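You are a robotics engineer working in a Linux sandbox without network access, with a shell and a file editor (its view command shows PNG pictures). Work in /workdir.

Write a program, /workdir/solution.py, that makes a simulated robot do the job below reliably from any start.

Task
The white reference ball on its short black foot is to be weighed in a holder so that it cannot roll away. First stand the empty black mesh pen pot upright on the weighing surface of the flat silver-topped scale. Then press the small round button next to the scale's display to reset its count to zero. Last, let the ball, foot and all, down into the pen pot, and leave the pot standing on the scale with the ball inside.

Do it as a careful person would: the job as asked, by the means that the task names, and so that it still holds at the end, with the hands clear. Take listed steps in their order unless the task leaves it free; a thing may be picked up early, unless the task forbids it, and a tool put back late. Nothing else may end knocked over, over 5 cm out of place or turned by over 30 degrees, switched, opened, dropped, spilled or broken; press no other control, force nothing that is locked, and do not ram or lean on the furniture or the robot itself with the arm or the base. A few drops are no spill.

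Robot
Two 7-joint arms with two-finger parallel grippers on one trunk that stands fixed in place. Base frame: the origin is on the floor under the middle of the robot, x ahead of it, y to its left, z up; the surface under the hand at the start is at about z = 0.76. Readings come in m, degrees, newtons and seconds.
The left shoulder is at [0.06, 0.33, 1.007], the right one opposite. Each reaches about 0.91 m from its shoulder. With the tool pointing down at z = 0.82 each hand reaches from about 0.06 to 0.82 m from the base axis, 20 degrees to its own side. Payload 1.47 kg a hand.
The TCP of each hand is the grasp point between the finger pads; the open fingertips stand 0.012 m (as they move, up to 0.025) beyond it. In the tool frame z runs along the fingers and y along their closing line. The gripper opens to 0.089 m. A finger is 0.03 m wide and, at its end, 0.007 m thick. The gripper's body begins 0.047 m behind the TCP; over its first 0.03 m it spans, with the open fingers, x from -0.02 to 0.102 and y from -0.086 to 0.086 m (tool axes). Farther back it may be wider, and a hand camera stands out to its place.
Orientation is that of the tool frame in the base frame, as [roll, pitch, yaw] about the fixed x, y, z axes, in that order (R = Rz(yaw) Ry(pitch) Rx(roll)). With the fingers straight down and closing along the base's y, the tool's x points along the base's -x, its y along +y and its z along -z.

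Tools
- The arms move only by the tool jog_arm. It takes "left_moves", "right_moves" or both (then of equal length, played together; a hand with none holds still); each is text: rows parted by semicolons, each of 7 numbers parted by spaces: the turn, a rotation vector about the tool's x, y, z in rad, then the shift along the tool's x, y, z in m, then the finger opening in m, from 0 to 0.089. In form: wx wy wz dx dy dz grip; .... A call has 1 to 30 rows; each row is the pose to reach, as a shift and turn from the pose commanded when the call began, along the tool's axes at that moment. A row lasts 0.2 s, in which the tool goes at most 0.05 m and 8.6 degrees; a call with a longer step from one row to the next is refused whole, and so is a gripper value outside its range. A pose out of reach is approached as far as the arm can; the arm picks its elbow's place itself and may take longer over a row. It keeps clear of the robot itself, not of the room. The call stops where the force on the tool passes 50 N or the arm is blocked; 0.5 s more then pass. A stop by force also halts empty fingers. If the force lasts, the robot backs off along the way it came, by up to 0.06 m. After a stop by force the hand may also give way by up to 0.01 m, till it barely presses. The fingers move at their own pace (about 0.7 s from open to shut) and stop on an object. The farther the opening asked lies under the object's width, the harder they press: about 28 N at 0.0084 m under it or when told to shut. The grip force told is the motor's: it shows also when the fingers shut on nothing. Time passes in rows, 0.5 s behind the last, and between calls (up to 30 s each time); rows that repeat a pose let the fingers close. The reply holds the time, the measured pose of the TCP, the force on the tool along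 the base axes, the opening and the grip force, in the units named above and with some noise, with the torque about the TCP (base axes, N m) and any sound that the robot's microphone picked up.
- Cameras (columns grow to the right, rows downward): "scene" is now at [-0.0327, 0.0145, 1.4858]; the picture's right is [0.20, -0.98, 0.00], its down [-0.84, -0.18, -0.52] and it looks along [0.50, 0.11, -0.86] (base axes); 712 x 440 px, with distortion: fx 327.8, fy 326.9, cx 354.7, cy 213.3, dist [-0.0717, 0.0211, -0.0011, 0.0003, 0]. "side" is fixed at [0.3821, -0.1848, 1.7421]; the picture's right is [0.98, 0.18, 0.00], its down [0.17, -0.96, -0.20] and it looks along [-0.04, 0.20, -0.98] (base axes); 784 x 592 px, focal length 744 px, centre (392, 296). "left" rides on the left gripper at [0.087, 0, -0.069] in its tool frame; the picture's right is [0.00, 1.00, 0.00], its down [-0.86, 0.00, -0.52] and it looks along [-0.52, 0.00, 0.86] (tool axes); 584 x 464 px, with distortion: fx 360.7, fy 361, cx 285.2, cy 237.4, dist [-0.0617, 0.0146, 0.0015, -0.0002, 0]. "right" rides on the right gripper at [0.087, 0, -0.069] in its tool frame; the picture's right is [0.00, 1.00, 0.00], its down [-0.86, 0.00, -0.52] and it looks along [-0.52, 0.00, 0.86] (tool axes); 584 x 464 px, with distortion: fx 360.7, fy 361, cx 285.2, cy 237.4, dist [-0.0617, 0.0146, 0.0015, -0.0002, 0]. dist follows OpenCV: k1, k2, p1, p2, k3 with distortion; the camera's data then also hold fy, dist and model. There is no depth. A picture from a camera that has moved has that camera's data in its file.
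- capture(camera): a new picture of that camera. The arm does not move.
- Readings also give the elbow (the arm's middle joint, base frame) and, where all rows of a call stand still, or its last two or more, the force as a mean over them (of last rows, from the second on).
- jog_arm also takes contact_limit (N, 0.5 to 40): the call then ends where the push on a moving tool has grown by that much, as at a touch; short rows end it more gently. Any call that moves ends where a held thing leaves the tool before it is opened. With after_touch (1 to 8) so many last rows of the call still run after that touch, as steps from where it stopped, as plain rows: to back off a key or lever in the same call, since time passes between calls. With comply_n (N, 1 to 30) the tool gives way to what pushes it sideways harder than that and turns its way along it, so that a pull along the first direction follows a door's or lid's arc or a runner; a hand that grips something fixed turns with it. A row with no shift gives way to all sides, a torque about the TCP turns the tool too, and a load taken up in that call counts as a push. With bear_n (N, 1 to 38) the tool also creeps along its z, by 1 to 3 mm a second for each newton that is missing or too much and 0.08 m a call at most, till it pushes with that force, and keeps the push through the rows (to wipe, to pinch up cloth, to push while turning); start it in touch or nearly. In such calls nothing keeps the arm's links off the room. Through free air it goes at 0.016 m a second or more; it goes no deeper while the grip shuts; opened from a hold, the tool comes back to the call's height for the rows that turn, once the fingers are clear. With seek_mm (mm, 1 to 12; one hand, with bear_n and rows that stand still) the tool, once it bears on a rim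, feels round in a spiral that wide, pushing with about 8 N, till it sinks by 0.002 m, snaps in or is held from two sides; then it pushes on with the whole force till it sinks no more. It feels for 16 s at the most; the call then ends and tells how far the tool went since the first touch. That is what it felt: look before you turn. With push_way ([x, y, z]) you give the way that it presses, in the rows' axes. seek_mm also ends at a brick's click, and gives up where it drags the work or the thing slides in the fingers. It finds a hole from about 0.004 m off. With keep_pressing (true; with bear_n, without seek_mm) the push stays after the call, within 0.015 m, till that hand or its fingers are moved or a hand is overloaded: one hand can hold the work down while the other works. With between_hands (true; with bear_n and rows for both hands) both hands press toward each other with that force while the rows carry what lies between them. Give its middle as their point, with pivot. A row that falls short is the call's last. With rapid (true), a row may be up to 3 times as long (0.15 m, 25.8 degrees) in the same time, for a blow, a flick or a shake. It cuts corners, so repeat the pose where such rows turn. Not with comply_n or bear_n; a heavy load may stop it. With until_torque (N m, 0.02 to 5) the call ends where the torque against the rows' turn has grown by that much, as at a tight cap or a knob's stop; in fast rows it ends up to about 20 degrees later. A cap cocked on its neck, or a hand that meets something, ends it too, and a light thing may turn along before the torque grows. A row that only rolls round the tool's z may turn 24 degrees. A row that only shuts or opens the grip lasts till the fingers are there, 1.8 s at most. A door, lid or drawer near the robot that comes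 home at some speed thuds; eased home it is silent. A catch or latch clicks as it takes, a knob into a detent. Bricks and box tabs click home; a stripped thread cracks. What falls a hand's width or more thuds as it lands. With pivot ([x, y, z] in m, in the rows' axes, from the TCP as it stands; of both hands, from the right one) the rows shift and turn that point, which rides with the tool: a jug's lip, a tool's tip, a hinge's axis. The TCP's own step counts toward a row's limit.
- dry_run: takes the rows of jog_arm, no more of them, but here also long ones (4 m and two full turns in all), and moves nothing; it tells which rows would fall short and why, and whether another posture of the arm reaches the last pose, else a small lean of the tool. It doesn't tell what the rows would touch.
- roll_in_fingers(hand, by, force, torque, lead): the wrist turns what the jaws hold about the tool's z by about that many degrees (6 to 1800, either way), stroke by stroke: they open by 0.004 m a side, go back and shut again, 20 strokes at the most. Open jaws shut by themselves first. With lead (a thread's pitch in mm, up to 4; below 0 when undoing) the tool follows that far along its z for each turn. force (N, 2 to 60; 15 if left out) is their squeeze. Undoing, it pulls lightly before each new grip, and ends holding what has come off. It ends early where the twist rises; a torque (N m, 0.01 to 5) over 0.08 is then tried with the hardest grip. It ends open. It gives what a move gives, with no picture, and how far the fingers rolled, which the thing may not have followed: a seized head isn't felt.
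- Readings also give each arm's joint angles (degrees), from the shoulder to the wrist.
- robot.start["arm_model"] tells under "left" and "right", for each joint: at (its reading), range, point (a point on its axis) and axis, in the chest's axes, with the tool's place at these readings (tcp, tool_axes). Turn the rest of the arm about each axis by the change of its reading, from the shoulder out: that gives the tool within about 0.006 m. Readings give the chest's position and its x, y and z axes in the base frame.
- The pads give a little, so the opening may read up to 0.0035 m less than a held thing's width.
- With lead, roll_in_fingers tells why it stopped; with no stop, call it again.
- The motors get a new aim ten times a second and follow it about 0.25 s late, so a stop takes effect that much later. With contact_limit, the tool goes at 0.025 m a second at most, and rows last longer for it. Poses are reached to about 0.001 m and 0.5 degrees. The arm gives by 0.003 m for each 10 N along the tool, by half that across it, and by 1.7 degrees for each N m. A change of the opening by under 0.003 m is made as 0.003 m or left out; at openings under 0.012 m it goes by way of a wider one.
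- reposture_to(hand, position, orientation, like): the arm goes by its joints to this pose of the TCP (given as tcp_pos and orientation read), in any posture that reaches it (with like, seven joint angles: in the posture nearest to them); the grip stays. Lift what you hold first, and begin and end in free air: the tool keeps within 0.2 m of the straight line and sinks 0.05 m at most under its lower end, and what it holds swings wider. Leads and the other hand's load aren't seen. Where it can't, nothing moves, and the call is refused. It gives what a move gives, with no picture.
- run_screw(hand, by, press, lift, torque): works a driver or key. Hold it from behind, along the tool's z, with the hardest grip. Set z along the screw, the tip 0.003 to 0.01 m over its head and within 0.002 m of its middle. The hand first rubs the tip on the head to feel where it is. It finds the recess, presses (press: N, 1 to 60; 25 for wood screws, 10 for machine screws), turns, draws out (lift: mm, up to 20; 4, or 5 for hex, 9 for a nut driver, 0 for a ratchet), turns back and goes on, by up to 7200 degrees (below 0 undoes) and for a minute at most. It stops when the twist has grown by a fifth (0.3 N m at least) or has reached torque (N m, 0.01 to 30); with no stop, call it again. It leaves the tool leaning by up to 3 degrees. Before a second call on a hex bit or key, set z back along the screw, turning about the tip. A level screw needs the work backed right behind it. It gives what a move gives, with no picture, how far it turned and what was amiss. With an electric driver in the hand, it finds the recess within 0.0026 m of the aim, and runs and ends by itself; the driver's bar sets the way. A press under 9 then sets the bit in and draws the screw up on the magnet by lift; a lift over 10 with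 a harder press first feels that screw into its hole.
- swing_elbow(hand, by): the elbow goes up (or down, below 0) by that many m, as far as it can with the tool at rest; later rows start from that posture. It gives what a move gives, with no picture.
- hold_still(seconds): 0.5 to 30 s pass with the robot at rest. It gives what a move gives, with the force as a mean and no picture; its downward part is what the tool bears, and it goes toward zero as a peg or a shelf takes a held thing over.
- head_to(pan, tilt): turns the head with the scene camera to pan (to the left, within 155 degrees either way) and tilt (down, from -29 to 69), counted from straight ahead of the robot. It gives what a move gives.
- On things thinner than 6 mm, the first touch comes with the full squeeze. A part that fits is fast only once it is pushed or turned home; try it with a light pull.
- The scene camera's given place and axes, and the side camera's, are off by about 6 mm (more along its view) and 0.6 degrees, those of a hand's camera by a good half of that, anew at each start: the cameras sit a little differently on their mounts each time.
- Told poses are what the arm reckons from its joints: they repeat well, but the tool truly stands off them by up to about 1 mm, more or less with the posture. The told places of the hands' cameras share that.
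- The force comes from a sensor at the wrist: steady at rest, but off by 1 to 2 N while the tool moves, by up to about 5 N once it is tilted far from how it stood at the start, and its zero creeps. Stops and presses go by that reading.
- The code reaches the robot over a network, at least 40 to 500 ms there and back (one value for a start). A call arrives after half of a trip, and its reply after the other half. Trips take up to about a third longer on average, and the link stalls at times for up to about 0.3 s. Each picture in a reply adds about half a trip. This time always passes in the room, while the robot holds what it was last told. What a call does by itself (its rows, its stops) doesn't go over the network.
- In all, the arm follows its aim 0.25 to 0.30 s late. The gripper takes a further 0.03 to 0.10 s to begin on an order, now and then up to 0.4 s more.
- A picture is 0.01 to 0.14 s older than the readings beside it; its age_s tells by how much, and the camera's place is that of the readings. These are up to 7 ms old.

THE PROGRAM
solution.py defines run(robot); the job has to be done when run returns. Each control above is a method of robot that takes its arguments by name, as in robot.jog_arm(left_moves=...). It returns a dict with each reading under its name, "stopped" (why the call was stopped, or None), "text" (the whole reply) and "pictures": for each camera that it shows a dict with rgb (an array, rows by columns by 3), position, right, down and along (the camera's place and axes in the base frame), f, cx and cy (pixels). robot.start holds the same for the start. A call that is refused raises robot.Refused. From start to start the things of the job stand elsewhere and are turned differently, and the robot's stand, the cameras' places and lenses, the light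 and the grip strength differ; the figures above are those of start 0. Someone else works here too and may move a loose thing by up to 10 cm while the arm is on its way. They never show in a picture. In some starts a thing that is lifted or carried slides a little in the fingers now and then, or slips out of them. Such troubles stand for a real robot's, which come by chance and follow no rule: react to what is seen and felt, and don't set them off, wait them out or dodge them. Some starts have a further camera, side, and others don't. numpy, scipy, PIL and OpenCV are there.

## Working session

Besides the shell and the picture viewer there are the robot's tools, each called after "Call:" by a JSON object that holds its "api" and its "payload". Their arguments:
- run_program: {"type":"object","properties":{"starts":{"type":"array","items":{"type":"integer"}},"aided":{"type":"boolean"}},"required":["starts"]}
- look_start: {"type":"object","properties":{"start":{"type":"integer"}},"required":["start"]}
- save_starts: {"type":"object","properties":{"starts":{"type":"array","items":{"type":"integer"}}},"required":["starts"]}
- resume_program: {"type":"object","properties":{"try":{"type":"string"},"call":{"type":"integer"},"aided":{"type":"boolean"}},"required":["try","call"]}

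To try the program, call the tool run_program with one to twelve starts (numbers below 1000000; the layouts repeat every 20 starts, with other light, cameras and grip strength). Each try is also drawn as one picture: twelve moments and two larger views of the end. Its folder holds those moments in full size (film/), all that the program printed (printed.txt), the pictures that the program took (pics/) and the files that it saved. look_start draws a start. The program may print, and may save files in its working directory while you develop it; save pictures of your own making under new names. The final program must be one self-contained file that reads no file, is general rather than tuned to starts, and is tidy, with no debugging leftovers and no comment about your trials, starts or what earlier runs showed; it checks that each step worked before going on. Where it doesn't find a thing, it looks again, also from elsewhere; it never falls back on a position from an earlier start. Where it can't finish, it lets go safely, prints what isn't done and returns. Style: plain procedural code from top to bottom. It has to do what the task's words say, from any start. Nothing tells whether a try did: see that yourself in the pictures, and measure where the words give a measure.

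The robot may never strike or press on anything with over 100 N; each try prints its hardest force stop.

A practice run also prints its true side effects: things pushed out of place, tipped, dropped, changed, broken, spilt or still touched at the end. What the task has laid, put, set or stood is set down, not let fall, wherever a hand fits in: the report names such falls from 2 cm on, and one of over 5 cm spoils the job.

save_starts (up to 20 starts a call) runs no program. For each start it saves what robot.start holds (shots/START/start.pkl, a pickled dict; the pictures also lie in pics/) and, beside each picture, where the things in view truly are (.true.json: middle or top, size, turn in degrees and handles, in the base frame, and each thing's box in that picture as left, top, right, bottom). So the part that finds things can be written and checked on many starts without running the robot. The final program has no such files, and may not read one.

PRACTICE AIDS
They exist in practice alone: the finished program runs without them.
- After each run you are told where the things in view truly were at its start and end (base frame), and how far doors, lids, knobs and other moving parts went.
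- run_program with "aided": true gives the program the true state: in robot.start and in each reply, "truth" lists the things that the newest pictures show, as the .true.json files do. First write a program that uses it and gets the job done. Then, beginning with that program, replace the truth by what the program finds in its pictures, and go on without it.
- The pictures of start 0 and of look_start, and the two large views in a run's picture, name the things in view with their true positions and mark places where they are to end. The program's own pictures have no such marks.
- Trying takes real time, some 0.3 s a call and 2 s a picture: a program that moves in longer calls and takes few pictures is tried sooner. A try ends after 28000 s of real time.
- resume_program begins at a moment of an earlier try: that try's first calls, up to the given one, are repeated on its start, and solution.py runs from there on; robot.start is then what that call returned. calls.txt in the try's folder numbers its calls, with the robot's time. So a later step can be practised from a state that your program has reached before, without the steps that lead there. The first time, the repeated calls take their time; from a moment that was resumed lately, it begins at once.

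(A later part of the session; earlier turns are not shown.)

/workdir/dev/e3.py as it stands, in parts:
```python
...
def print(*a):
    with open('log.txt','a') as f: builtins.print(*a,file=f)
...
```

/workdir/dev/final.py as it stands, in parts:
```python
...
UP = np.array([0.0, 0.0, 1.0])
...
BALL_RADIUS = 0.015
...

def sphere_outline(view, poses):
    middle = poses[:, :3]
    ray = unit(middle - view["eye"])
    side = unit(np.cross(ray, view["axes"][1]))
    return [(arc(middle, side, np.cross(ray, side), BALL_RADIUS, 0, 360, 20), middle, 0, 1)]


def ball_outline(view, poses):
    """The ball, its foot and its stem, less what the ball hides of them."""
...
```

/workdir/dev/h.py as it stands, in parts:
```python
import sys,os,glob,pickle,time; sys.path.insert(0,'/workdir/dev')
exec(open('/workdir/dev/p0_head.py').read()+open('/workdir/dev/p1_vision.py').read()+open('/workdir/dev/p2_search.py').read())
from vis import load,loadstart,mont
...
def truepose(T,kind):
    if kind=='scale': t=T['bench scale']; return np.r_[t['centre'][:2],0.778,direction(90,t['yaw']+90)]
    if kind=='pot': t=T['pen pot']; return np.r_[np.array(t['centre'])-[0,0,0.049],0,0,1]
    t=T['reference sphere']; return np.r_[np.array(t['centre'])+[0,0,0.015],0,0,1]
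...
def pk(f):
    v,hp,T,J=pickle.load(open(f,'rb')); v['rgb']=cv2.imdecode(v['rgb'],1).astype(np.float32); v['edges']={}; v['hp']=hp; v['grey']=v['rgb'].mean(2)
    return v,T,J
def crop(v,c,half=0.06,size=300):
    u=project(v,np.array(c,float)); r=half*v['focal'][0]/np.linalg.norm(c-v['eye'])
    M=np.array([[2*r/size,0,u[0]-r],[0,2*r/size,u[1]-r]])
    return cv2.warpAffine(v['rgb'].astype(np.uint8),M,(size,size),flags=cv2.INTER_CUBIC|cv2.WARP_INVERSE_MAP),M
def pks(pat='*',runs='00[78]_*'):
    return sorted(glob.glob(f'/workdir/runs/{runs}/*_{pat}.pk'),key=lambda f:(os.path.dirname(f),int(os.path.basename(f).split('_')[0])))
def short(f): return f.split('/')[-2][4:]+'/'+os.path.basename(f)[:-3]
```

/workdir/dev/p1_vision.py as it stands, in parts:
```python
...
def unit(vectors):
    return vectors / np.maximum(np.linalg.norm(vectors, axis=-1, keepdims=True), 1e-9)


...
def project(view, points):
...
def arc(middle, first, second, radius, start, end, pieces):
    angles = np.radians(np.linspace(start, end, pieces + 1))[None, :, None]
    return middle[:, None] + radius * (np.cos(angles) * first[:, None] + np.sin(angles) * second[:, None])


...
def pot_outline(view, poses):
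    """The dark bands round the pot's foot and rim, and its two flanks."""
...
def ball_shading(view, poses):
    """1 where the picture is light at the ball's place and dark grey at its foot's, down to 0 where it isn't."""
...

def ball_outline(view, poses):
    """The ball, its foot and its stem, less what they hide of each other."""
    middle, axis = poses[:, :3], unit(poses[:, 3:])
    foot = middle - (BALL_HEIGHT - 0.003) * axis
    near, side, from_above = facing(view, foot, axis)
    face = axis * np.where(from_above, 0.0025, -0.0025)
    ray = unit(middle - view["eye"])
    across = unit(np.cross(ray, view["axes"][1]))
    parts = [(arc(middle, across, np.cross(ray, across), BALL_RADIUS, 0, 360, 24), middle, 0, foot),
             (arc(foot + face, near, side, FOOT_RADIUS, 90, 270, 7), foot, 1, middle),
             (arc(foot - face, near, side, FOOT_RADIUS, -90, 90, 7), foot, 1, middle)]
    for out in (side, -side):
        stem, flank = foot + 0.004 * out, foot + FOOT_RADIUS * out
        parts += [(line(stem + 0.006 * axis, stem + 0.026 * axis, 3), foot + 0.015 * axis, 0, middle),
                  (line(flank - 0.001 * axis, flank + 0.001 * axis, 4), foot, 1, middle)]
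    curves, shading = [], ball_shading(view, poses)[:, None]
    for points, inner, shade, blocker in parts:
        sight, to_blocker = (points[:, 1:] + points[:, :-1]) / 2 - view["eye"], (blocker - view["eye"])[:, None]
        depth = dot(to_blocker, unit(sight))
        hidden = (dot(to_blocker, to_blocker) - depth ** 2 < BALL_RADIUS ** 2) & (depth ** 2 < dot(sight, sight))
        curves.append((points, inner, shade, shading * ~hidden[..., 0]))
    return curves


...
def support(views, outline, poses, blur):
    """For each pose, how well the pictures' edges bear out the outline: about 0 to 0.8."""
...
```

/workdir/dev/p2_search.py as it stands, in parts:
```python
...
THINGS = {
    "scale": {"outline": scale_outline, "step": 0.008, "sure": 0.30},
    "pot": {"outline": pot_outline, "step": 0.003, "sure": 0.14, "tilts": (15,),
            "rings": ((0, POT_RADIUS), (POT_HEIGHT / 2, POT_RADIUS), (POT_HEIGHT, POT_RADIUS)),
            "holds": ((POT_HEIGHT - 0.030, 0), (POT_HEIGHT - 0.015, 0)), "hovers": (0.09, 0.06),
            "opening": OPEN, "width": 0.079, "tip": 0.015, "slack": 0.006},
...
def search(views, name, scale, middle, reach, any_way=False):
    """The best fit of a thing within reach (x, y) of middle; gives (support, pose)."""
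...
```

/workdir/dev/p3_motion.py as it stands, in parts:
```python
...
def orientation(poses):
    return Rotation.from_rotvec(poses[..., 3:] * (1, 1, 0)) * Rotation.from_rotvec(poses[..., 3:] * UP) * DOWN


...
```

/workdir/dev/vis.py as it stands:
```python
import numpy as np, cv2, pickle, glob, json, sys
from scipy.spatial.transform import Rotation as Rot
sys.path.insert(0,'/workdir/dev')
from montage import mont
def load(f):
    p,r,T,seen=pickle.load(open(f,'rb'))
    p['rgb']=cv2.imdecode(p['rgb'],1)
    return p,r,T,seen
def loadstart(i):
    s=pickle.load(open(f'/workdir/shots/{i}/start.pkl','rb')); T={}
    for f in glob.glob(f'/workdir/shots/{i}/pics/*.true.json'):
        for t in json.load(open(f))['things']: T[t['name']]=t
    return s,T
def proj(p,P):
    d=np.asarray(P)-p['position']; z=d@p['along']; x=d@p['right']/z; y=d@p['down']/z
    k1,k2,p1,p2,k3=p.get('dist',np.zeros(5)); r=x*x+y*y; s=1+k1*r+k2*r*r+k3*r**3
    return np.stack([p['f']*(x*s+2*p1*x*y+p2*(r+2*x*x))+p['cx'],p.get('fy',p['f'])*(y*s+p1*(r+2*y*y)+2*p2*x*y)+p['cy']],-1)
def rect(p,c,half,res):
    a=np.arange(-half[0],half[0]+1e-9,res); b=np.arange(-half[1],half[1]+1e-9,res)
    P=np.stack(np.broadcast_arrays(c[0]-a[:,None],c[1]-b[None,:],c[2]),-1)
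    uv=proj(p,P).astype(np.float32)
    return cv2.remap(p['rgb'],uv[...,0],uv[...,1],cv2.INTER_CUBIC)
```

```bash
cd /workdir/dev && cat > t.py <<'E'
exec(open('h.py').read())
R=pickle.load(open('b5.pk','rb'))
for r in sorted(R,key=lambda r:(r[0].split('/')[0],int(r[0].split('/')[1].split('_')[0]))):
    if r[1] and (r[3]<0.2 or r[4]>0.006) or r[8]>0.006:
        v,T,J=pk('/workdir/runs/008_'+r[0]+'.pk'); print(r[0],v['hp'][:3].round(2),T['pen pot']['centre'],r[2],'fit %.2f err %.0f'%(r[3],r[4]*1000),'scale %.2f %.0f'%(r[7],r[8]*1000))
E
python t.py
```

```text
start14/24_survey_left [0.36 0.22 1.1 ] [0.539, -0.004, 0.827] 0 fit 0.19 err 2 scale 0.59 4
start14/38_survey_left [0.47 0.16 1.06] [0.539, -0.004, 0.827] 0 fit 0.17 err 1 scale 0.70 2
start15/11_survey_left [0.36 0.22 1.1 ] [0.534, -0.049, 0.827] 0 fit 0.32 err 6 scale 0.53 5
start15/15_survey_left [0.36 0.22 1.1 ] [0.534, -0.049, 0.827] 0 fit 0.32 err 7 scale 0.51 5
start15/24_survey_left [0.36 0.22 1.1 ] [0.534, -0.05, 0.827] 0 fit 0.26 err 7 scale 0.53 5
start16/12_survey_right [ 0.36 -0.22  1.1 ] [0.588, -0.048, 0.827] 0 fit 0.16 err 4 scale 0.47 3
start16/16_survey_right [ 0.36 -0.22  1.1 ] [0.588, -0.048, 0.827] 0 fit 0.16 err 4 scale 0.48 4
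start16/25_survey_right [ 0.36 -0.22  1.1 ] [0.588, -0.047, 0.827] 0 fit 0.08 err 4 scale 0.47 3
start16/32_survey_left [0.32 0.38 1.04] [0.588, -0.047, 0.827] 0 fit 0.05 err 520 scale 0.14 201
start17/01_survey_left [0.36 0.22 1.1 ] [0.432, -0.157, 0.809] 0 fit 0.03 err 649 scale 0.64 6
start17/11_survey_left [0.36 0.22 1.1 ] [0.487, -0.006, 0.827] 0 fit 0.23 err 3 scale 0.63 6
start17/15_survey_left [0.36 0.22 1.1 ] [0.487, -0.006, 0.827] 0 fit 0.24 err 3 scale 0.64 6
start18/11_survey_left [0.36 0.22 1.1 ] [0.588, 0.051, 0.827] 0 fit 0.12 err 3 scale 0.60 1
start18/15_survey_left [0.36 0.22 1.1 ] [0.588, 0.051, 0.827] 0 fit 0.11 err 3 scale 0.60 1
start18/24_survey_left [0.36 0.22 1.1 ] [0.588, 0.05, 0.827] 0 fit 0.06 err 3 scale 0.59 1
start19/29_survey_left [0.36 0.22 1.1 ] [0.539, 0.053, 0.827] 0 fit 0.15 err 5 scale 0.62 2
start21/23_survey_left [0.36 0.22 1.1 ] [0.484, -0.049, 0.827] 0 fit 0.21 err 7 scale 0.44 5
start21/34_survey_left [0.47 0.16 1.06] [0.484, -0.049, 0.827] 0 fit 0.12 err 4 scale 0.40 3
start21/38_survey_left [0.32 0.38 1.04] [0.484, -0.049, 0.827] 0 fit 0.04 err 521 scale 0.14 424
start21/39_survey_right [ 0.32 -0.38  1.04] [0.484, -0.049, 0.827] 0 fit 0.15 err 5 scale 0.31 4
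start21/42_survey_left [0.29 0.16 1.02] [0.484, -0.049, 0.827] 0 fit 0.14 err 5 scale 0.51 4
start21/46_survey_left [0.36 0.22 1.1 ] [0.484, -0.049, 0.827] 0 fit 0.21 err 6 scale 0.46 6
start8/26_survey_left [0.47 0.16 1.06] [0.491, -0.047, 0.827] 0 fit 0.20 err 3 scale 0.47 4
start8/30_survey_left [0.32 0.38 1.04] [0.491, -0.047, 0.827] 0 fit 0.05 err 523 scale 0.14 430
start8/31_survey_right [ 0.32 -0.38  1.04] [0.491, -0.047, 0.827] 0 fit 0.13 err 7 scale 0.23 12
start8/32_survey_left [0.29 0.16 1.02] [0.491, -0.047, 0.827] 0 fit 0.17 err 1 scale 0.53 2
start8/44_survey_left [0.32 0.38 1.04] [0.491, -0.047, 0.827] 0 fit 0.05 err 521 scale 0.14 431
start8/45_survey_right [ 0.32 -0.38  1.04] [0.491, -0.047, 0.827] 0 fit 0.12 err 7 scale 0.21 12
start8/46_survey_left [0.29 0.16 1.02] [0.491, -0.047, 0.827] 0 fit 0.17 err 1 scale 0.53 3
```

```bash
cd /workdir/dev && cat > t.py <<'E'
exec(open('h.py').read())
ims=[]
for n in 'start16/25_survey_right start18/24_survey_left start18/11_survey_left start15/24_survey_left start21/23_survey_left start14/24_survey_left'.split():
    v,T,J=pk('/workdir/runs/008_'+n+'.pk'); S=truepose(T,'scale'); P=truepose(T,'pot')
    s,x=search([v],'pot',S,P,0.012)
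    im,M=crop(v,P[:3]+UP*0.05,0.09,420)
    for l,c,sh,seen in pot_outline(v,x[None]):
        for u in project(v,l[0]): cv2.circle(im,(int((u[0]-M[0,2])/M[0,0]),int((u[1]-M[1,2])/M[0,0])),1,(255,0,0) if sh>0 else (0,200,0),-1)
    cv2.putText(im,n+' %.2f'%s,(5,15),0,0.5,(0,0,255),1); ims.append(im)
cv2.imwrite('/tmp/m.png',np.vstack([np.hstack(ims[:3]),np.hstack(ims[3:])])[...,::-1])
E
python t.py
```

```text
(no output)
```

View /tmp/m.png

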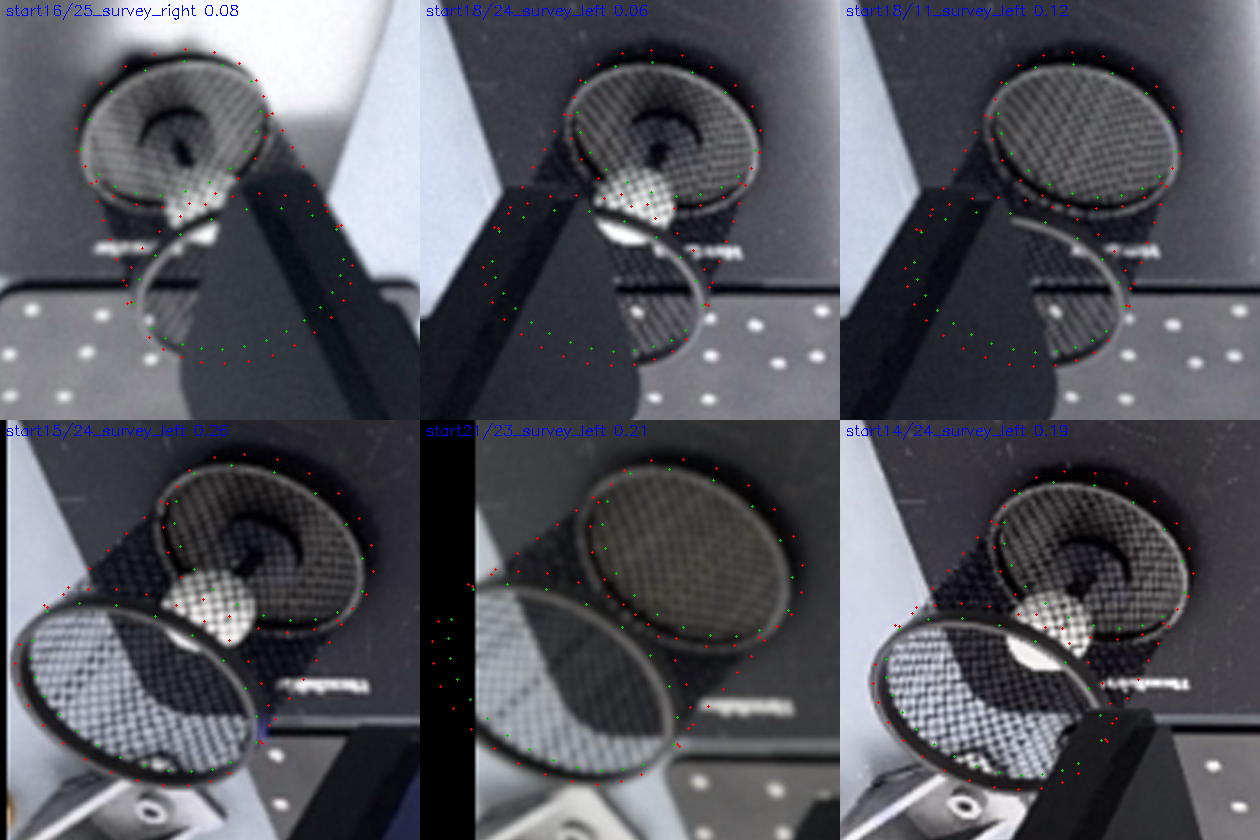

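```bash
cd /workdir/dev && python - <<'E'
s=open('p1_vision.py').read()
s=s.replace('''def ball_outline(view, poses):''','''def sphere_outline(view, poses):
    """The ball alone, light on a darker ground."""
    ray = unit(poses[:, :3] - view["eye"])
    across = unit(np.cross(ray, view["axes"][1]))
    return [(arc(poses[:, :3], across, np.cross(ray, across), BALL_RADIUS, 0, 360, 24), poses[:, :3], -1, 1)]


def ball_outline(view, poses):''')
s=s.replace('''    ray = unit(middle - view["eye"])
    across = unit(np.cross(ray, view["axes"][1]))
    parts = [(arc(middle, across, np.cross(ray, across), BALL_RADIUS, 0, 360, 24), middle, 0, foot),''','''    parts = [(sphere_outline(view, poses)[0][0], middle, 0, foot),''')
open('p1_vision.py','w').write(s)
E
cat > t.py <<'E'
exec(open('h.py').read())
def inpot(v,P):
    x,y,z=np.meshgrid(*[np.arange(-0.03,0.0301,0.0015)]*2,(0.017,0.0465))
    pl=np.c_[x.ravel(),y.ravel(),z.ravel()]; pl=P[:3]+pl[np.hypot(pl[:,0],pl[:,1])<0.03]
    s=support([v],sphere_outline,pl,2.0); return s.max(),pl[s.argmax()]-P[:3]
for pat in('ball_in_pot_*',):
    for f in pks(pat):
        v,T,J=pk(f); P=truepose(T,'pot'); print(short(f),'%.2f'%inpot(v,J['pot'])[0],inpot(v,J['pot'])[1],np.linalg.norm(np.array(T['reference sphere']['centre'][:2])-P[:2]).round(3))
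a=[]
for f in pks('inspect_right')+pks('grip_right'):
    v,T,J=pk(f); P=truepose(T,'pot'); a.append(inpot(v,P)[0])
print('empty',np.percentile(a,[50,90,100]).round(2),len(a))
for f in pks('depth_in_hand_left'):
    v,T,J=pk(f); hp=v['hp']; 
    d=np.arange(-0.008,0.04,0.0005); P=np.c_[hp[:3]-UP*(0.0155+d[:,None]),np.tile(UP,(len(d),1))]
    s=support([v],ball_outline,P,2.0); s2=support([v],sphere_outline,P,2.0)
    print(short(f),hp[:3],'ball %.2f %.4f'%(s.max(),d[s.argmax()]),'sphere %.2f %.4f'%(s2.max(),d[s2.argmax()]),'true %.4f'%(hp[2]-0.0155-T['reference sphere']['centre'][2]-0.015),'shade',ball_shading(v,P[[s.argmax()]]).round(2))
E
python t.py
```

```text
start0/32_ball_in_pot_left 0.76 [0.005 0.    0.046] 0.001
start6/31_ball_in_pot_left 0.77 [ 0.003 -0.003  0.046] 0.004
start13/33_ball_in_pot_left 0.79 [0.002 0.    0.046] 0.001
start14/40_ball_in_pot_left 0.76 [0.006 0.002 0.046] 0.003
start15/26_ball_in_pot_left 0.78 [ 0.003 -0.003  0.046] 0.001
start16/34_ball_in_pot_left 0.77 [0.005 0.003 0.046] 0.001
start17/26_ball_in_pot_left 0.77 [0.002 0.002 0.046] 0.0
start18/26_ball_in_pot_left 0.78 [-0.003  0.     0.046] 0.0
start19/31_ball_in_pot_left 0.74 [0.006 0.003 0.046] 0.002
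start22/31_ball_in_pot_left 0.76 [-0.001 -0.003  0.046] 0.001
start23/26_ball_in_pot_left 0.80 [-0.001  0.     0.046] 0.004
start24/34_ball_in_pot_left 0.77 [-0.001  0.     0.046] 0.004
empty [0.12 0.31 0.34] 96
start0/27_depth_in_hand_left [0.381 0.13  0.821] ball 0.16 0.0125 sphere -0.12 0.0175 true 0.0011 shade [1.]
start0/28_depth_in_hand_left [0.538 0.147 0.851] ball 0.39 0.0040 sphere -0.09 0.0175 true 0.0005 shade [0.94]
start6/26_depth_in_hand_left [0.453 0.208 0.82 ] ball 0.43 0.0025 sphere -0.05 0.0095 true -0.0009 shade [1.]
start6/27_depth_in_hand_left [0.49  0.098 0.849] ball 0.14 0.0055 sphere -0.10 0.0180 true -0.0001 shade [0.82]
start13/21_depth_in_hand_left [0.495 0.158 0.82 ] ball 0.23 0.0110 sphere -0.06 0.0150 true -0.0006 shade [1.]
start13/28_depth_in_hand_left [0.505 0.159 0.821] ball 0.19 0.0115 sphere -0.08 0.0140 true 0.0012 shade [1.]
start13/29_depth_in_hand_left [0.592 0.098 0.85 ] ball 0.11 0.0095 sphere -0.04 -0.0080 true 0.0006 shade [0.85]
start14/21_depth_in_hand_left [0.376 0.167 0.82 ] ball 0.18 0.0100 sphere -0.03 0.0155 true -0.0009 shade [0.84]
start14/22_depth_in_hand_left [0.538 0.147 0.849] ball 0.25 0.0000 sphere 0.01 0.0150 true 0.0002 shade [0.44]
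start15/21_depth_in_hand_left [0.56  0.192 0.821] ball 0.26 0.0020 sphere -0.05 0.0165 true 0.0001 shade [0.56]
start15/22_depth_in_hand_left [0.534 0.098 0.851] ball 0.09 0.0095 sphere -0.10 0.0160 true 0.0006 shade [0.61]
start16/21_depth_in_hand_left [0.505 0.078 0.819] ball 0.21 0.0085 sphere -0.03 0.0150 true -0.0011 shade [1.]
start16/22_depth_in_hand_left [0.586 0.099 0.849] ball 0.19 0.0040 sphere -0.08 0.0155 true -0.0013 shade [0.93]
start17/21_depth_in_hand_left [0.432 0.269 0.82 ] ball 0.36 0.0015 sphere -0.04 0.0150 true 0.0004 shade [0.82]
start17/22_depth_in_hand_left [0.49  0.143 0.849] ball 0.25 0.0005 sphere -0.02 0.0150 true 0.0006 shade [0.44]
start18/21_depth_in_hand_left [0.543 0.195 0.82 ] ball 0.30 0.0020 sphere -0.02 0.0165 true 0.0005 shade [0.65]
start18/22_depth_in_hand_left [0.591 0.199 0.851] ball 0.33 0.0025 sphere -0.05 0.0160 true 0.0010 shade [0.65]
start19/26_depth_in_hand_left [0.601 0.175 0.821] ball 0.33 0.0020 sphere -0.01 0.0165 true 0.0010 shade [0.71]
start19/27_depth_in_hand_left [0.539 0.196 0.85 ] ball 0.23 0.0030 sphere -0.04 0.0160 true 0.0007 shade [0.61]
start21/29_depth_in_hand_left [0.462 0.139 0.82 ] ball 0.27 0.0030 sphere -0.08 0.0185 true -0.0001 shade [0.68]
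start22/26_depth_in_hand_left [0.609 0.422 0.82 ] ball 0.50 0.0000 sphere -0.02 0.0155 true 0.0007 shade [1.]
start22/27_depth_in_hand_left [0.54  0.098 0.85 ] ball 0.24 0.0025 sphere -0.12 0.0170 true 0.0001 shade [0.63]
start23/21_depth_in_hand_left [0.553 0.322 0.82 ] ball 0.41 0.0025 sphere -0.05 0.0150 true -0.0008 shade [0.95]
start23/22_depth_in_hand_left [0.537 0.099 0.85 ] ball 0.27 0.0035 sphere -0.07 0.0125 true -0.0004 shade [0.73]
start24/29_depth_in_hand_left [0.402 0.231 0.82 ] ball 0.18 0.0075 sphere -0.04 0.0150 true 0.0007 shade [0.83]
start24/30_depth_in_hand_left [0.538 0.149 0.849] ball 0.17 0.0040 sphere -0.03 0.0140 true -0.0002 shade [0.77]
start8/21_depth_in_hand_left [0.381 0.102 0.82 ] ball 0.13 0.0095 sphere -0.06 0.0160 true -0.0007 shade [0.65]
```

```bash
cd /workdir/dev && cat > t.py <<'E'
exec(open('h.py').read())
ims=[]
for f in pks('depth_in_hand_left')[:18]:
    v,T,J=pk(f); hp=v['hp']; P=np.r_[np.array(T['reference sphere']['centre'])+UP*0.015,0,0,1]
    im,M=crop(v,P[:3]-UP*0.01,0.035,260)
    for l,c,sh,seen in ball_outline(v,P[None]):
        for u in project(v,l[0]): cv2.circle(im,(int((u[0]-M[0,2])/M[0,0]),int((u[1]-M[1,2])/M[0,0])),1,(255,0,0) if sh>0 else (0,200,0),-1)
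    cv2.putText(im,short(f)[:10],(5,15),0,0.5,(0,0,255),1); ims.append(im)
cv2.imwrite('/tmp/m.png',np.vstack([np.hstack(ims[i:i+6]) for i in(0,6,12)])[...,::-1])
E
python t.py; grep -h -A1 "depth_in_hand left" /workdir/runs/008_*/log.txt | grep '<<<' | awk '{printf "%.4f ",$4}'
```

```text
0.0010 0.0015 0.0005 0.0010 0.0000 0.0005 0.0015 0.0010 0.0010 0.0005 0.0000 0.0010 0.0015 0.0010 0.0005 0.0015 0.0005 0.0015 0.0015 0.0005 0.0000 -0.0005 0.0000 
```

View /tmp/m.png

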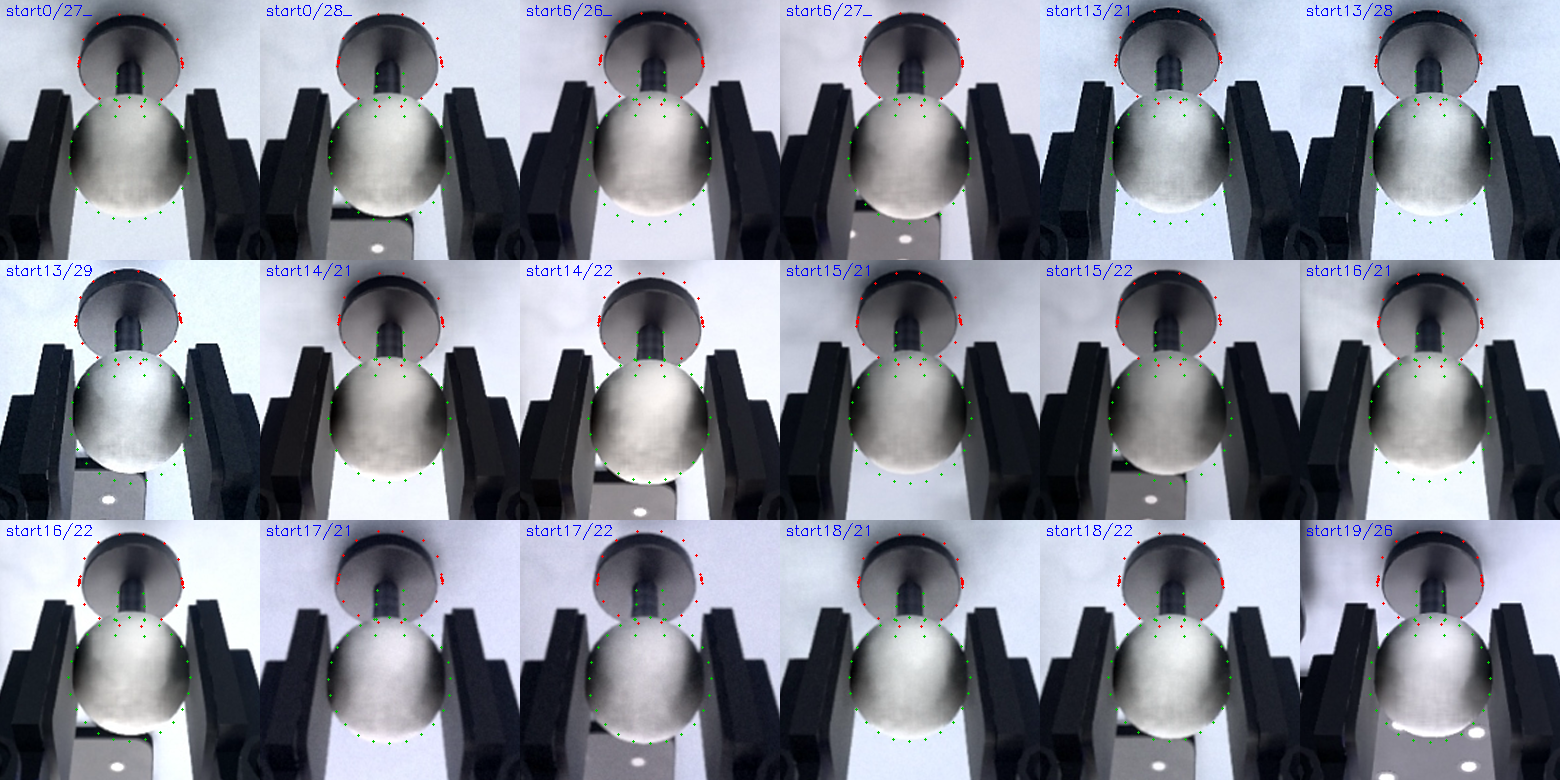

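```bash
cd /workdir/dev && cat > t.py <<'E'
exec(open('h.py').read()+open('p3_motion.py').read())
def dih(v,name,held,blur):
    pose=v['hp']; rotation=orientation(pose)
    slides=np.stack(np.meshgrid(0,np.arange(-0.003,0.0031,0.0005),np.arange(-0.008,0.04,0.0005)),-1).reshape(-1,3)
    poses=np.c_[pose[:3]+rotation.apply(held[:3]+slides),np.tile(rotation.apply(held[3:]),(len(slides),1))]
    s=support([v],THINGS[name]['outline'],poses,blur); return '%.2f y%5.1f z%5.1f'%(s.max(),*slides[s.argmax()][1:]*1000)
for name,h,tn,off in(('ball','left','reference sphere',0.015),('pot','right','pen pot',-0.049)):
  for f in pks('depth_in_hand_'+h):
    v,T,J=pk(f); hp=v['hp']; tt=orientation(hp).inv(); tz=tt.apply(np.array(T[tn]['centre'])+UP*off-hp[:3])[2]
    if J[name] is not None: held=np.r_[tt.apply(J[name][:3]-hp[:3]),tt.apply(J[name][3:])]; t0=tz
    print(short(f)[:11].ljust(11),'first' if J[name] is not None else '     ',dih(v,name,held,2.0),'|',dih(v,name,held,3.5),'true %.1f'%((tz-t0)*1000))
E
python t.py
```

```text
start0/27_d first 0.20 y -1.0 z 10.5 | 0.16 y -1.0 z 12.5 true 0.0
start0/28_d       0.40 y  0.0 z  2.5 | 0.39 y  0.0 z  2.5 true -0.6
start6/26_d first 0.43 y -0.5 z  2.0 | 0.39 y  0.0 z  2.5 true 0.0
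start6/27_d       0.22 y -0.5 z  3.0 | 0.23 y -0.5 z  4.0 true 0.8
start13/21_ first 0.22 y -0.5 z 11.5 | 0.19 y -0.5 z 11.5 true 0.0
start13/28_ first 0.19 y  0.5 z  9.5 | 0.21 y -1.5 z  8.0 true 0.0
start13/29_       0.13 y  2.0 z  7.0 | 0.18 y  2.5 z  6.5 true -0.6
start14/21_ first 0.19 y  0.5 z 11.0 | 0.16 y -0.5 z 11.0 true 0.0
start14/22_       0.30 y  1.0 z  2.5 | 0.31 y  1.0 z  3.0 true 1.1
start15/21_ first 0.29 y  0.5 z  2.0 | 0.26 y  1.0 z  3.5 true 0.0
start15/22_       0.11 y  0.5 z  9.5 | 0.12 y  1.0 z  5.5 true 0.5
start16/21_ first 0.21 y -0.5 z  9.5 | 0.18 y -0.5 z  3.0 true 0.0
start16/22_       0.24 y  0.0 z  4.5 | 0.27 y  0.0 z  5.0 true -0.2
start17/21_ first 0.37 y  1.0 z  2.0 | 0.35 y  1.0 z  2.0 true 0.0
start17/22_       0.33 y  1.0 z  2.5 | 0.33 y  1.0 z  2.5 true 0.2
start18/21_ first 0.39 y  0.5 z  2.0 | 0.34 y  0.5 z  2.0 true 0.0
start18/22_       0.50 y  0.5 z  2.0 | 0.43 y  0.5 z  2.5 true 0.5
start19/26_ first 0.34 y  0.5 z  1.5 | 0.28 y  0.5 z  1.5 true 0.0
start19/27_       0.28 y  0.5 z  2.5 | 0.27 y  0.5 z  2.5 true -0.3
start21/29_ first 0.27 y -0.5 z  3.5 | 0.27 y -0.5 z  3.5 true 0.0
start22/26_ first 0.51 y  0.0 z  0.5 | 0.44 y  0.0 z  1.0 true 0.0
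start22/27_       0.27 y  0.0 z  3.0 | 0.24 y  0.0 z  3.5 true -0.6
start23/21_ first 0.51 y  0.0 z  1.5 | 0.43 y  0.0 z  1.5 true 0.0
start23/22_       0.29 y  0.0 z  1.5 | 0.28 y  0.5 z  3.5 true 0.4
start24/29_ first 0.19 y  0.5 z 10.0 | 0.17 y -1.5 z  7.5 true 0.0
start24/30_       0.21 y  0.5 z  0.5 | 0.23 y  1.0 z  3.0 true -0.9
start8/21_d first 0.14 y  0.0 z 11.0 | 0.13 y  0.0 z 11.0 true 0.0
start0/13_d first 0.09 y -2.5 z -0.5 | 0.14 y -2.5 z -0.5 true 0.0
start0/14_d       0.10 y -0.5 z -1.5 | 0.13 y -2.0 z -1.0 true 0.3
start6/12_d first 0.09 y  0.0 z -1.0 | 0.12 y  0.0 z  2.5 true 0.0
start6/13_d       0.10 y  0.5 z -1.0 | 0.12 y  0.5 z  1.5 true -0.0
start13/07_ first 0.11 y -0.5 z -1.0 | 0.15 y  0.5 z -1.0 true 0.0
start13/08_       0.12 y -0.5 z -2.0 | 0.15 y  0.5 z -1.5 true 0.5
start14/07_ first 0.17 y  1.0 z  1.0 | 0.18 y  1.0 z  1.0 true 0.0
start14/08_       0.16 y  0.5 z -1.0 | 0.19 y  0.5 z -1.0 true -0.3
start15/07_ first 0.19 y -2.0 z -0.5 | 0.23 y -1.5 z -0.5 true 0.0
start15/08_       0.17 y  0.5 z -0.5 | 0.20 y -1.0 z  0.0 true -1.0
start16/07_ first 0.11 y  0.5 z  2.0 | 0.14 y -1.5 z -1.0 true 0.0
start16/08_       0.14 y  1.5 z  1.0 | 0.15 y  1.5 z  1.5 true -0.7
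start17/07_ first 0.12 y -0.5 z  2.0 | 0.16 y -1.5 z  1.0 true 0.0
start17/08_       0.14 y  0.0 z  2.0 | 0.17 y -1.0 z  1.0 true 0.1
start18/07_ first 0.16 y -0.5 z -1.5 | 0.16 y -0.5 z -2.0 true 0.0
start18/08_       0.16 y  0.0 z -1.5 | 0.16 y -0.5 z -1.5 true -0.6
start19/12_ first 0.09 y  0.5 z  2.0 | 0.12 y  1.5 z  0.0 true 0.0
start19/13_       0.13 y  0.5 z  2.5 | 0.13 y  0.5 z  2.5 true -0.8
start21/07_ first 0.11 y -0.5 z  2.0 | 0.15 y -2.0 z -0.5 true 0.0
start21/08_       0.35 y -1.5 z 29.5 | 0.41 y -1.5 z 30.0 true 29.7
start21/15_ first 0.12 y  0.0 z -1.0 | 0.13 y -1.0 z -0.5 true 0.0
start21/16_       0.14 y  0.0 z -1.5 | 0.14 y -0.5 z -1.0 true -0.1
start22/07_ first 0.10 y  1.0 z  3.0 | 0.13 y -1.5 z  0.0 true 0.0
start22/08_       0.10 y  0.0 z -0.5 | 0.13 y -1.0 z  0.0 true -0.5
start23/07_ first 0.18 y -2.5 z -2.0 | 0.21 y -2.0 z -2.5 true 0.0
start23/08_       0.14 y -2.5 z -2.0 | 0.18 y -2.5 z -2.0 true 0.1
start24/07_ first 0.11 y -1.0 z -1.0 | 0.16 y -1.5 z -0.5 true 0.0
start24/08_       0.39 y  1.0 z 31.0 | 0.41 y  1.0 z 31.0 true 30.7
start24/15_ first 0.10 y  0.5 z  2.5 | 0.15 y -1.0 z -0.5 true 0.0
start24/16_       0.13 y  0.0 z -2.0 | 0.14 y -1.0 z -1.5 true -0.4
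start8/07_d first 0.10 y  0.5 z -1.5 | 0.13 y -1.5 z -0.5 true 0.0
start8/08_d       0.14 y  1.0 z -1.5 | 0.14 y  1.0 z -1.5 true -0.2
```

```bash
cd /workdir/dev && cat > t.py <<'E'
exec(open('h.py').read()+open('p3_motion.py').read())
def nogate(view,poses):
    global ball_shading
    o=ball_shading; ball_shading=lambda v,p:np.ones(len(p)); c=ball_outline(view,poses); ball_shading=o; return c
def footonly(view,poses): return [c for i,c in enumerate(nogate(view,poses)) if i in(1,2)]
def near(view,poses): return [c for i,c in enumerate(nogate(view,poses)) if i in(2,)]
def dih(v,o,held,blur,ys):
    pose=v['hp']; rotation=orientation(pose)
    slides=np.stack(np.meshgrid(0,ys,np.arange(-0.008,0.04,0.0005)),-1).reshape(-1,3)
    poses=np.c_[pose[:3]+rotation.apply(held[:3]+slides),np.tile(rotation.apply(held[3:]),(len(slides),1))]
    s=support([v],o,poses,blur); return '%.2f z%5.1f |'%(s.max(),slides[s.argmax()][2]*1000)
Y=np.arange(-0.003,0.0031,0.0005)
for name,h,tn,off in(('ball','left','reference sphere',0.015),):
  for f in pks('depth_in_hand_'+h):
    v,T,J=pk(f); hp=v['hp']; tt=orientation(hp).inv(); tz=tt.apply(np.array(T[tn]['centre'])+UP*off-hp[:3])[2]
    if J[name] is not None: held=np.r_[tt.apply(J[name][:3]-hp[:3]),tt.apply(J[name][3:])]; t0=tz
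    print(short(f)[:11].ljust(11),'first' if J[name] is not None else '     ',*[dih(v,o,held,2.0,ys) for o in(nogate,footonly,near) for ys in([0],Y)],'true %.1f'%((tz-t0)*1000))
E
python t.py
```

```text
start0/27_d first 0.41 z  2.5 | 0.48 z  2.0 | 0.50 z  0.5 | 0.56 z  0.5 | 0.65 z  1.5 | 0.72 z  1.5 | true 0.0
start0/28_d       0.51 z  1.5 | 0.56 z  1.5 | 0.61 z -1.0 | 0.65 z -0.5 | 0.80 z -0.5 | 0.84 z  0.0 | true -0.6
start6/26_d first 0.49 z  0.5 | 0.52 z  0.5 | 0.56 z -0.5 | 0.57 z -0.5 | 0.71 z  0.0 | 0.71 z  0.0 | true 0.0
start6/27_d       0.48 z  1.0 | 0.59 z  0.5 | 0.61 z -1.0 | 0.64 z -0.5 | 0.80 z -0.5 | 0.83 z -0.5 | true 0.8
start13/21_ first 0.43 z  0.5 | 0.51 z  1.0 | 0.57 z -0.5 | 0.57 z  0.0 | 0.71 z  0.0 | 0.73 z  0.0 | true 0.0
start13/28_ first 0.44 z  1.0 | 0.51 z  1.0 | 0.57 z  0.0 | 0.59 z  0.0 | 0.73 z  0.5 | 0.74 z  0.5 | true 0.0
start13/29_       0.36 z  0.5 | 0.58 z  2.0 | 0.56 z  0.5 | 0.65 z  0.5 | 0.76 z  0.5 | 0.85 z  0.5 | true -0.6
start14/21_ first 0.50 z  1.0 | 0.50 z  1.0 | 0.54 z  0.0 | 0.54 z  0.0 | 0.71 z  0.0 | 0.71 z  0.0 | true 0.0
start14/22_       0.61 z  0.0 | 0.61 z  0.0 | 0.63 z -0.5 | 0.63 z -0.5 | 0.84 z -1.0 | 0.84 z -1.0 | true 1.1
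start15/21_ first 0.47 z  0.5 | 0.47 z  0.5 | 0.55 z -0.5 | 0.55 z -0.5 | 0.68 z  0.0 | 0.70 z  0.0 | true 0.0
start15/22_       0.55 z  1.0 | 0.55 z  1.5 | 0.64 z  0.0 | 0.64 z  0.0 | 0.82 z  0.5 | 0.82 z  0.0 | true 0.5
start16/21_ first 0.45 z  1.0 | 0.49 z  1.0 | 0.53 z  0.0 | 0.55 z -0.5 | 0.68 z  1.0 | 0.69 z  1.0 | true 0.0
start16/22_       0.52 z  1.0 | 0.56 z  1.5 | 0.63 z -0.5 | 0.65 z -0.5 | 0.83 z  0.0 | 0.84 z  0.0 | true -0.2
start17/21_ first 0.48 z  0.5 | 0.49 z  0.0 | 0.55 z -0.5 | 0.56 z -2.0 | 0.73 z  0.0 | 0.73 z  0.0 | true 0.0
start17/22_       0.55 z  0.5 | 0.58 z  0.0 | 0.66 z -0.5 | 0.67 z -0.5 | 0.84 z -0.5 | 0.84 z -0.5 | true 0.2
start18/21_ first 0.50 z  0.5 | 0.50 z  0.5 | 0.58 z -1.0 | 0.58 z -1.0 | 0.74 z  0.5 | 0.74 z  0.5 | true 0.0
start18/22_       0.57 z  1.5 | 0.57 z  1.5 | 0.65 z -0.5 | 0.65 z -0.5 | 0.84 z  0.0 | 0.84 z  0.0 | true 0.5
start19/26_ first 0.53 z  0.0 | 0.53 z  0.0 | 0.56 z -0.5 | 0.56 z -0.5 | 0.69 z  0.0 | 0.69 z  0.0 | true 0.0
start19/27_       0.59 z  0.5 | 0.59 z  0.5 | 0.65 z -1.0 | 0.65 z -1.0 | 0.83 z -0.5 | 0.84 z -1.0 | true -0.3
start21/29_ first 0.40 z  1.5 | 0.45 z  1.0 | 0.51 z -0.5 | 0.54 z  0.0 | 0.64 z  1.0 | 0.67 z  0.5 | true 0.0
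start22/26_ first 0.51 z  0.5 | 0.51 z  0.5 | 0.57 z -1.0 | 0.57 z -1.0 | 0.72 z -0.5 | 0.72 z -0.5 | true 0.0
start22/27_       0.52 z  1.0 | 0.57 z  1.5 | 0.62 z -0.5 | 0.64 z -0.5 | 0.82 z  0.0 | 0.83 z  0.0 | true -0.6
start23/21_ first 0.51 z  1.5 | 0.51 z  1.5 | 0.54 z  0.0 | 0.54 z  0.0 | 0.66 z  1.0 | 0.66 z  1.0 | true 0.0
start23/22_       0.59 z  0.5 | 0.59 z  0.5 | 0.65 z -0.5 | 0.65 z -0.5 | 0.84 z  0.0 | 0.84 z  0.0 | true 0.4
start24/29_ first 0.50 z -0.5 | 0.50 z -0.5 | 0.53 z -0.5 | 0.53 z -0.5 | 0.71 z -0.5 | 0.71 z -0.5 | true 0.0
start24/30_       0.56 z -0.5 | 0.56 z -0.5 | 0.66 z -1.0 | 0.66 z -1.0 | 0.83 z -1.5 | 0.83 z -1.5 | true -0.9
start8/21_d first 0.51 z  0.0 | 0.51 z  0.0 | 0.49 z -1.0 | 0.49 z -1.0 | 0.68 z -0.5 | 0.68 z -0.5 | true 0.0
```

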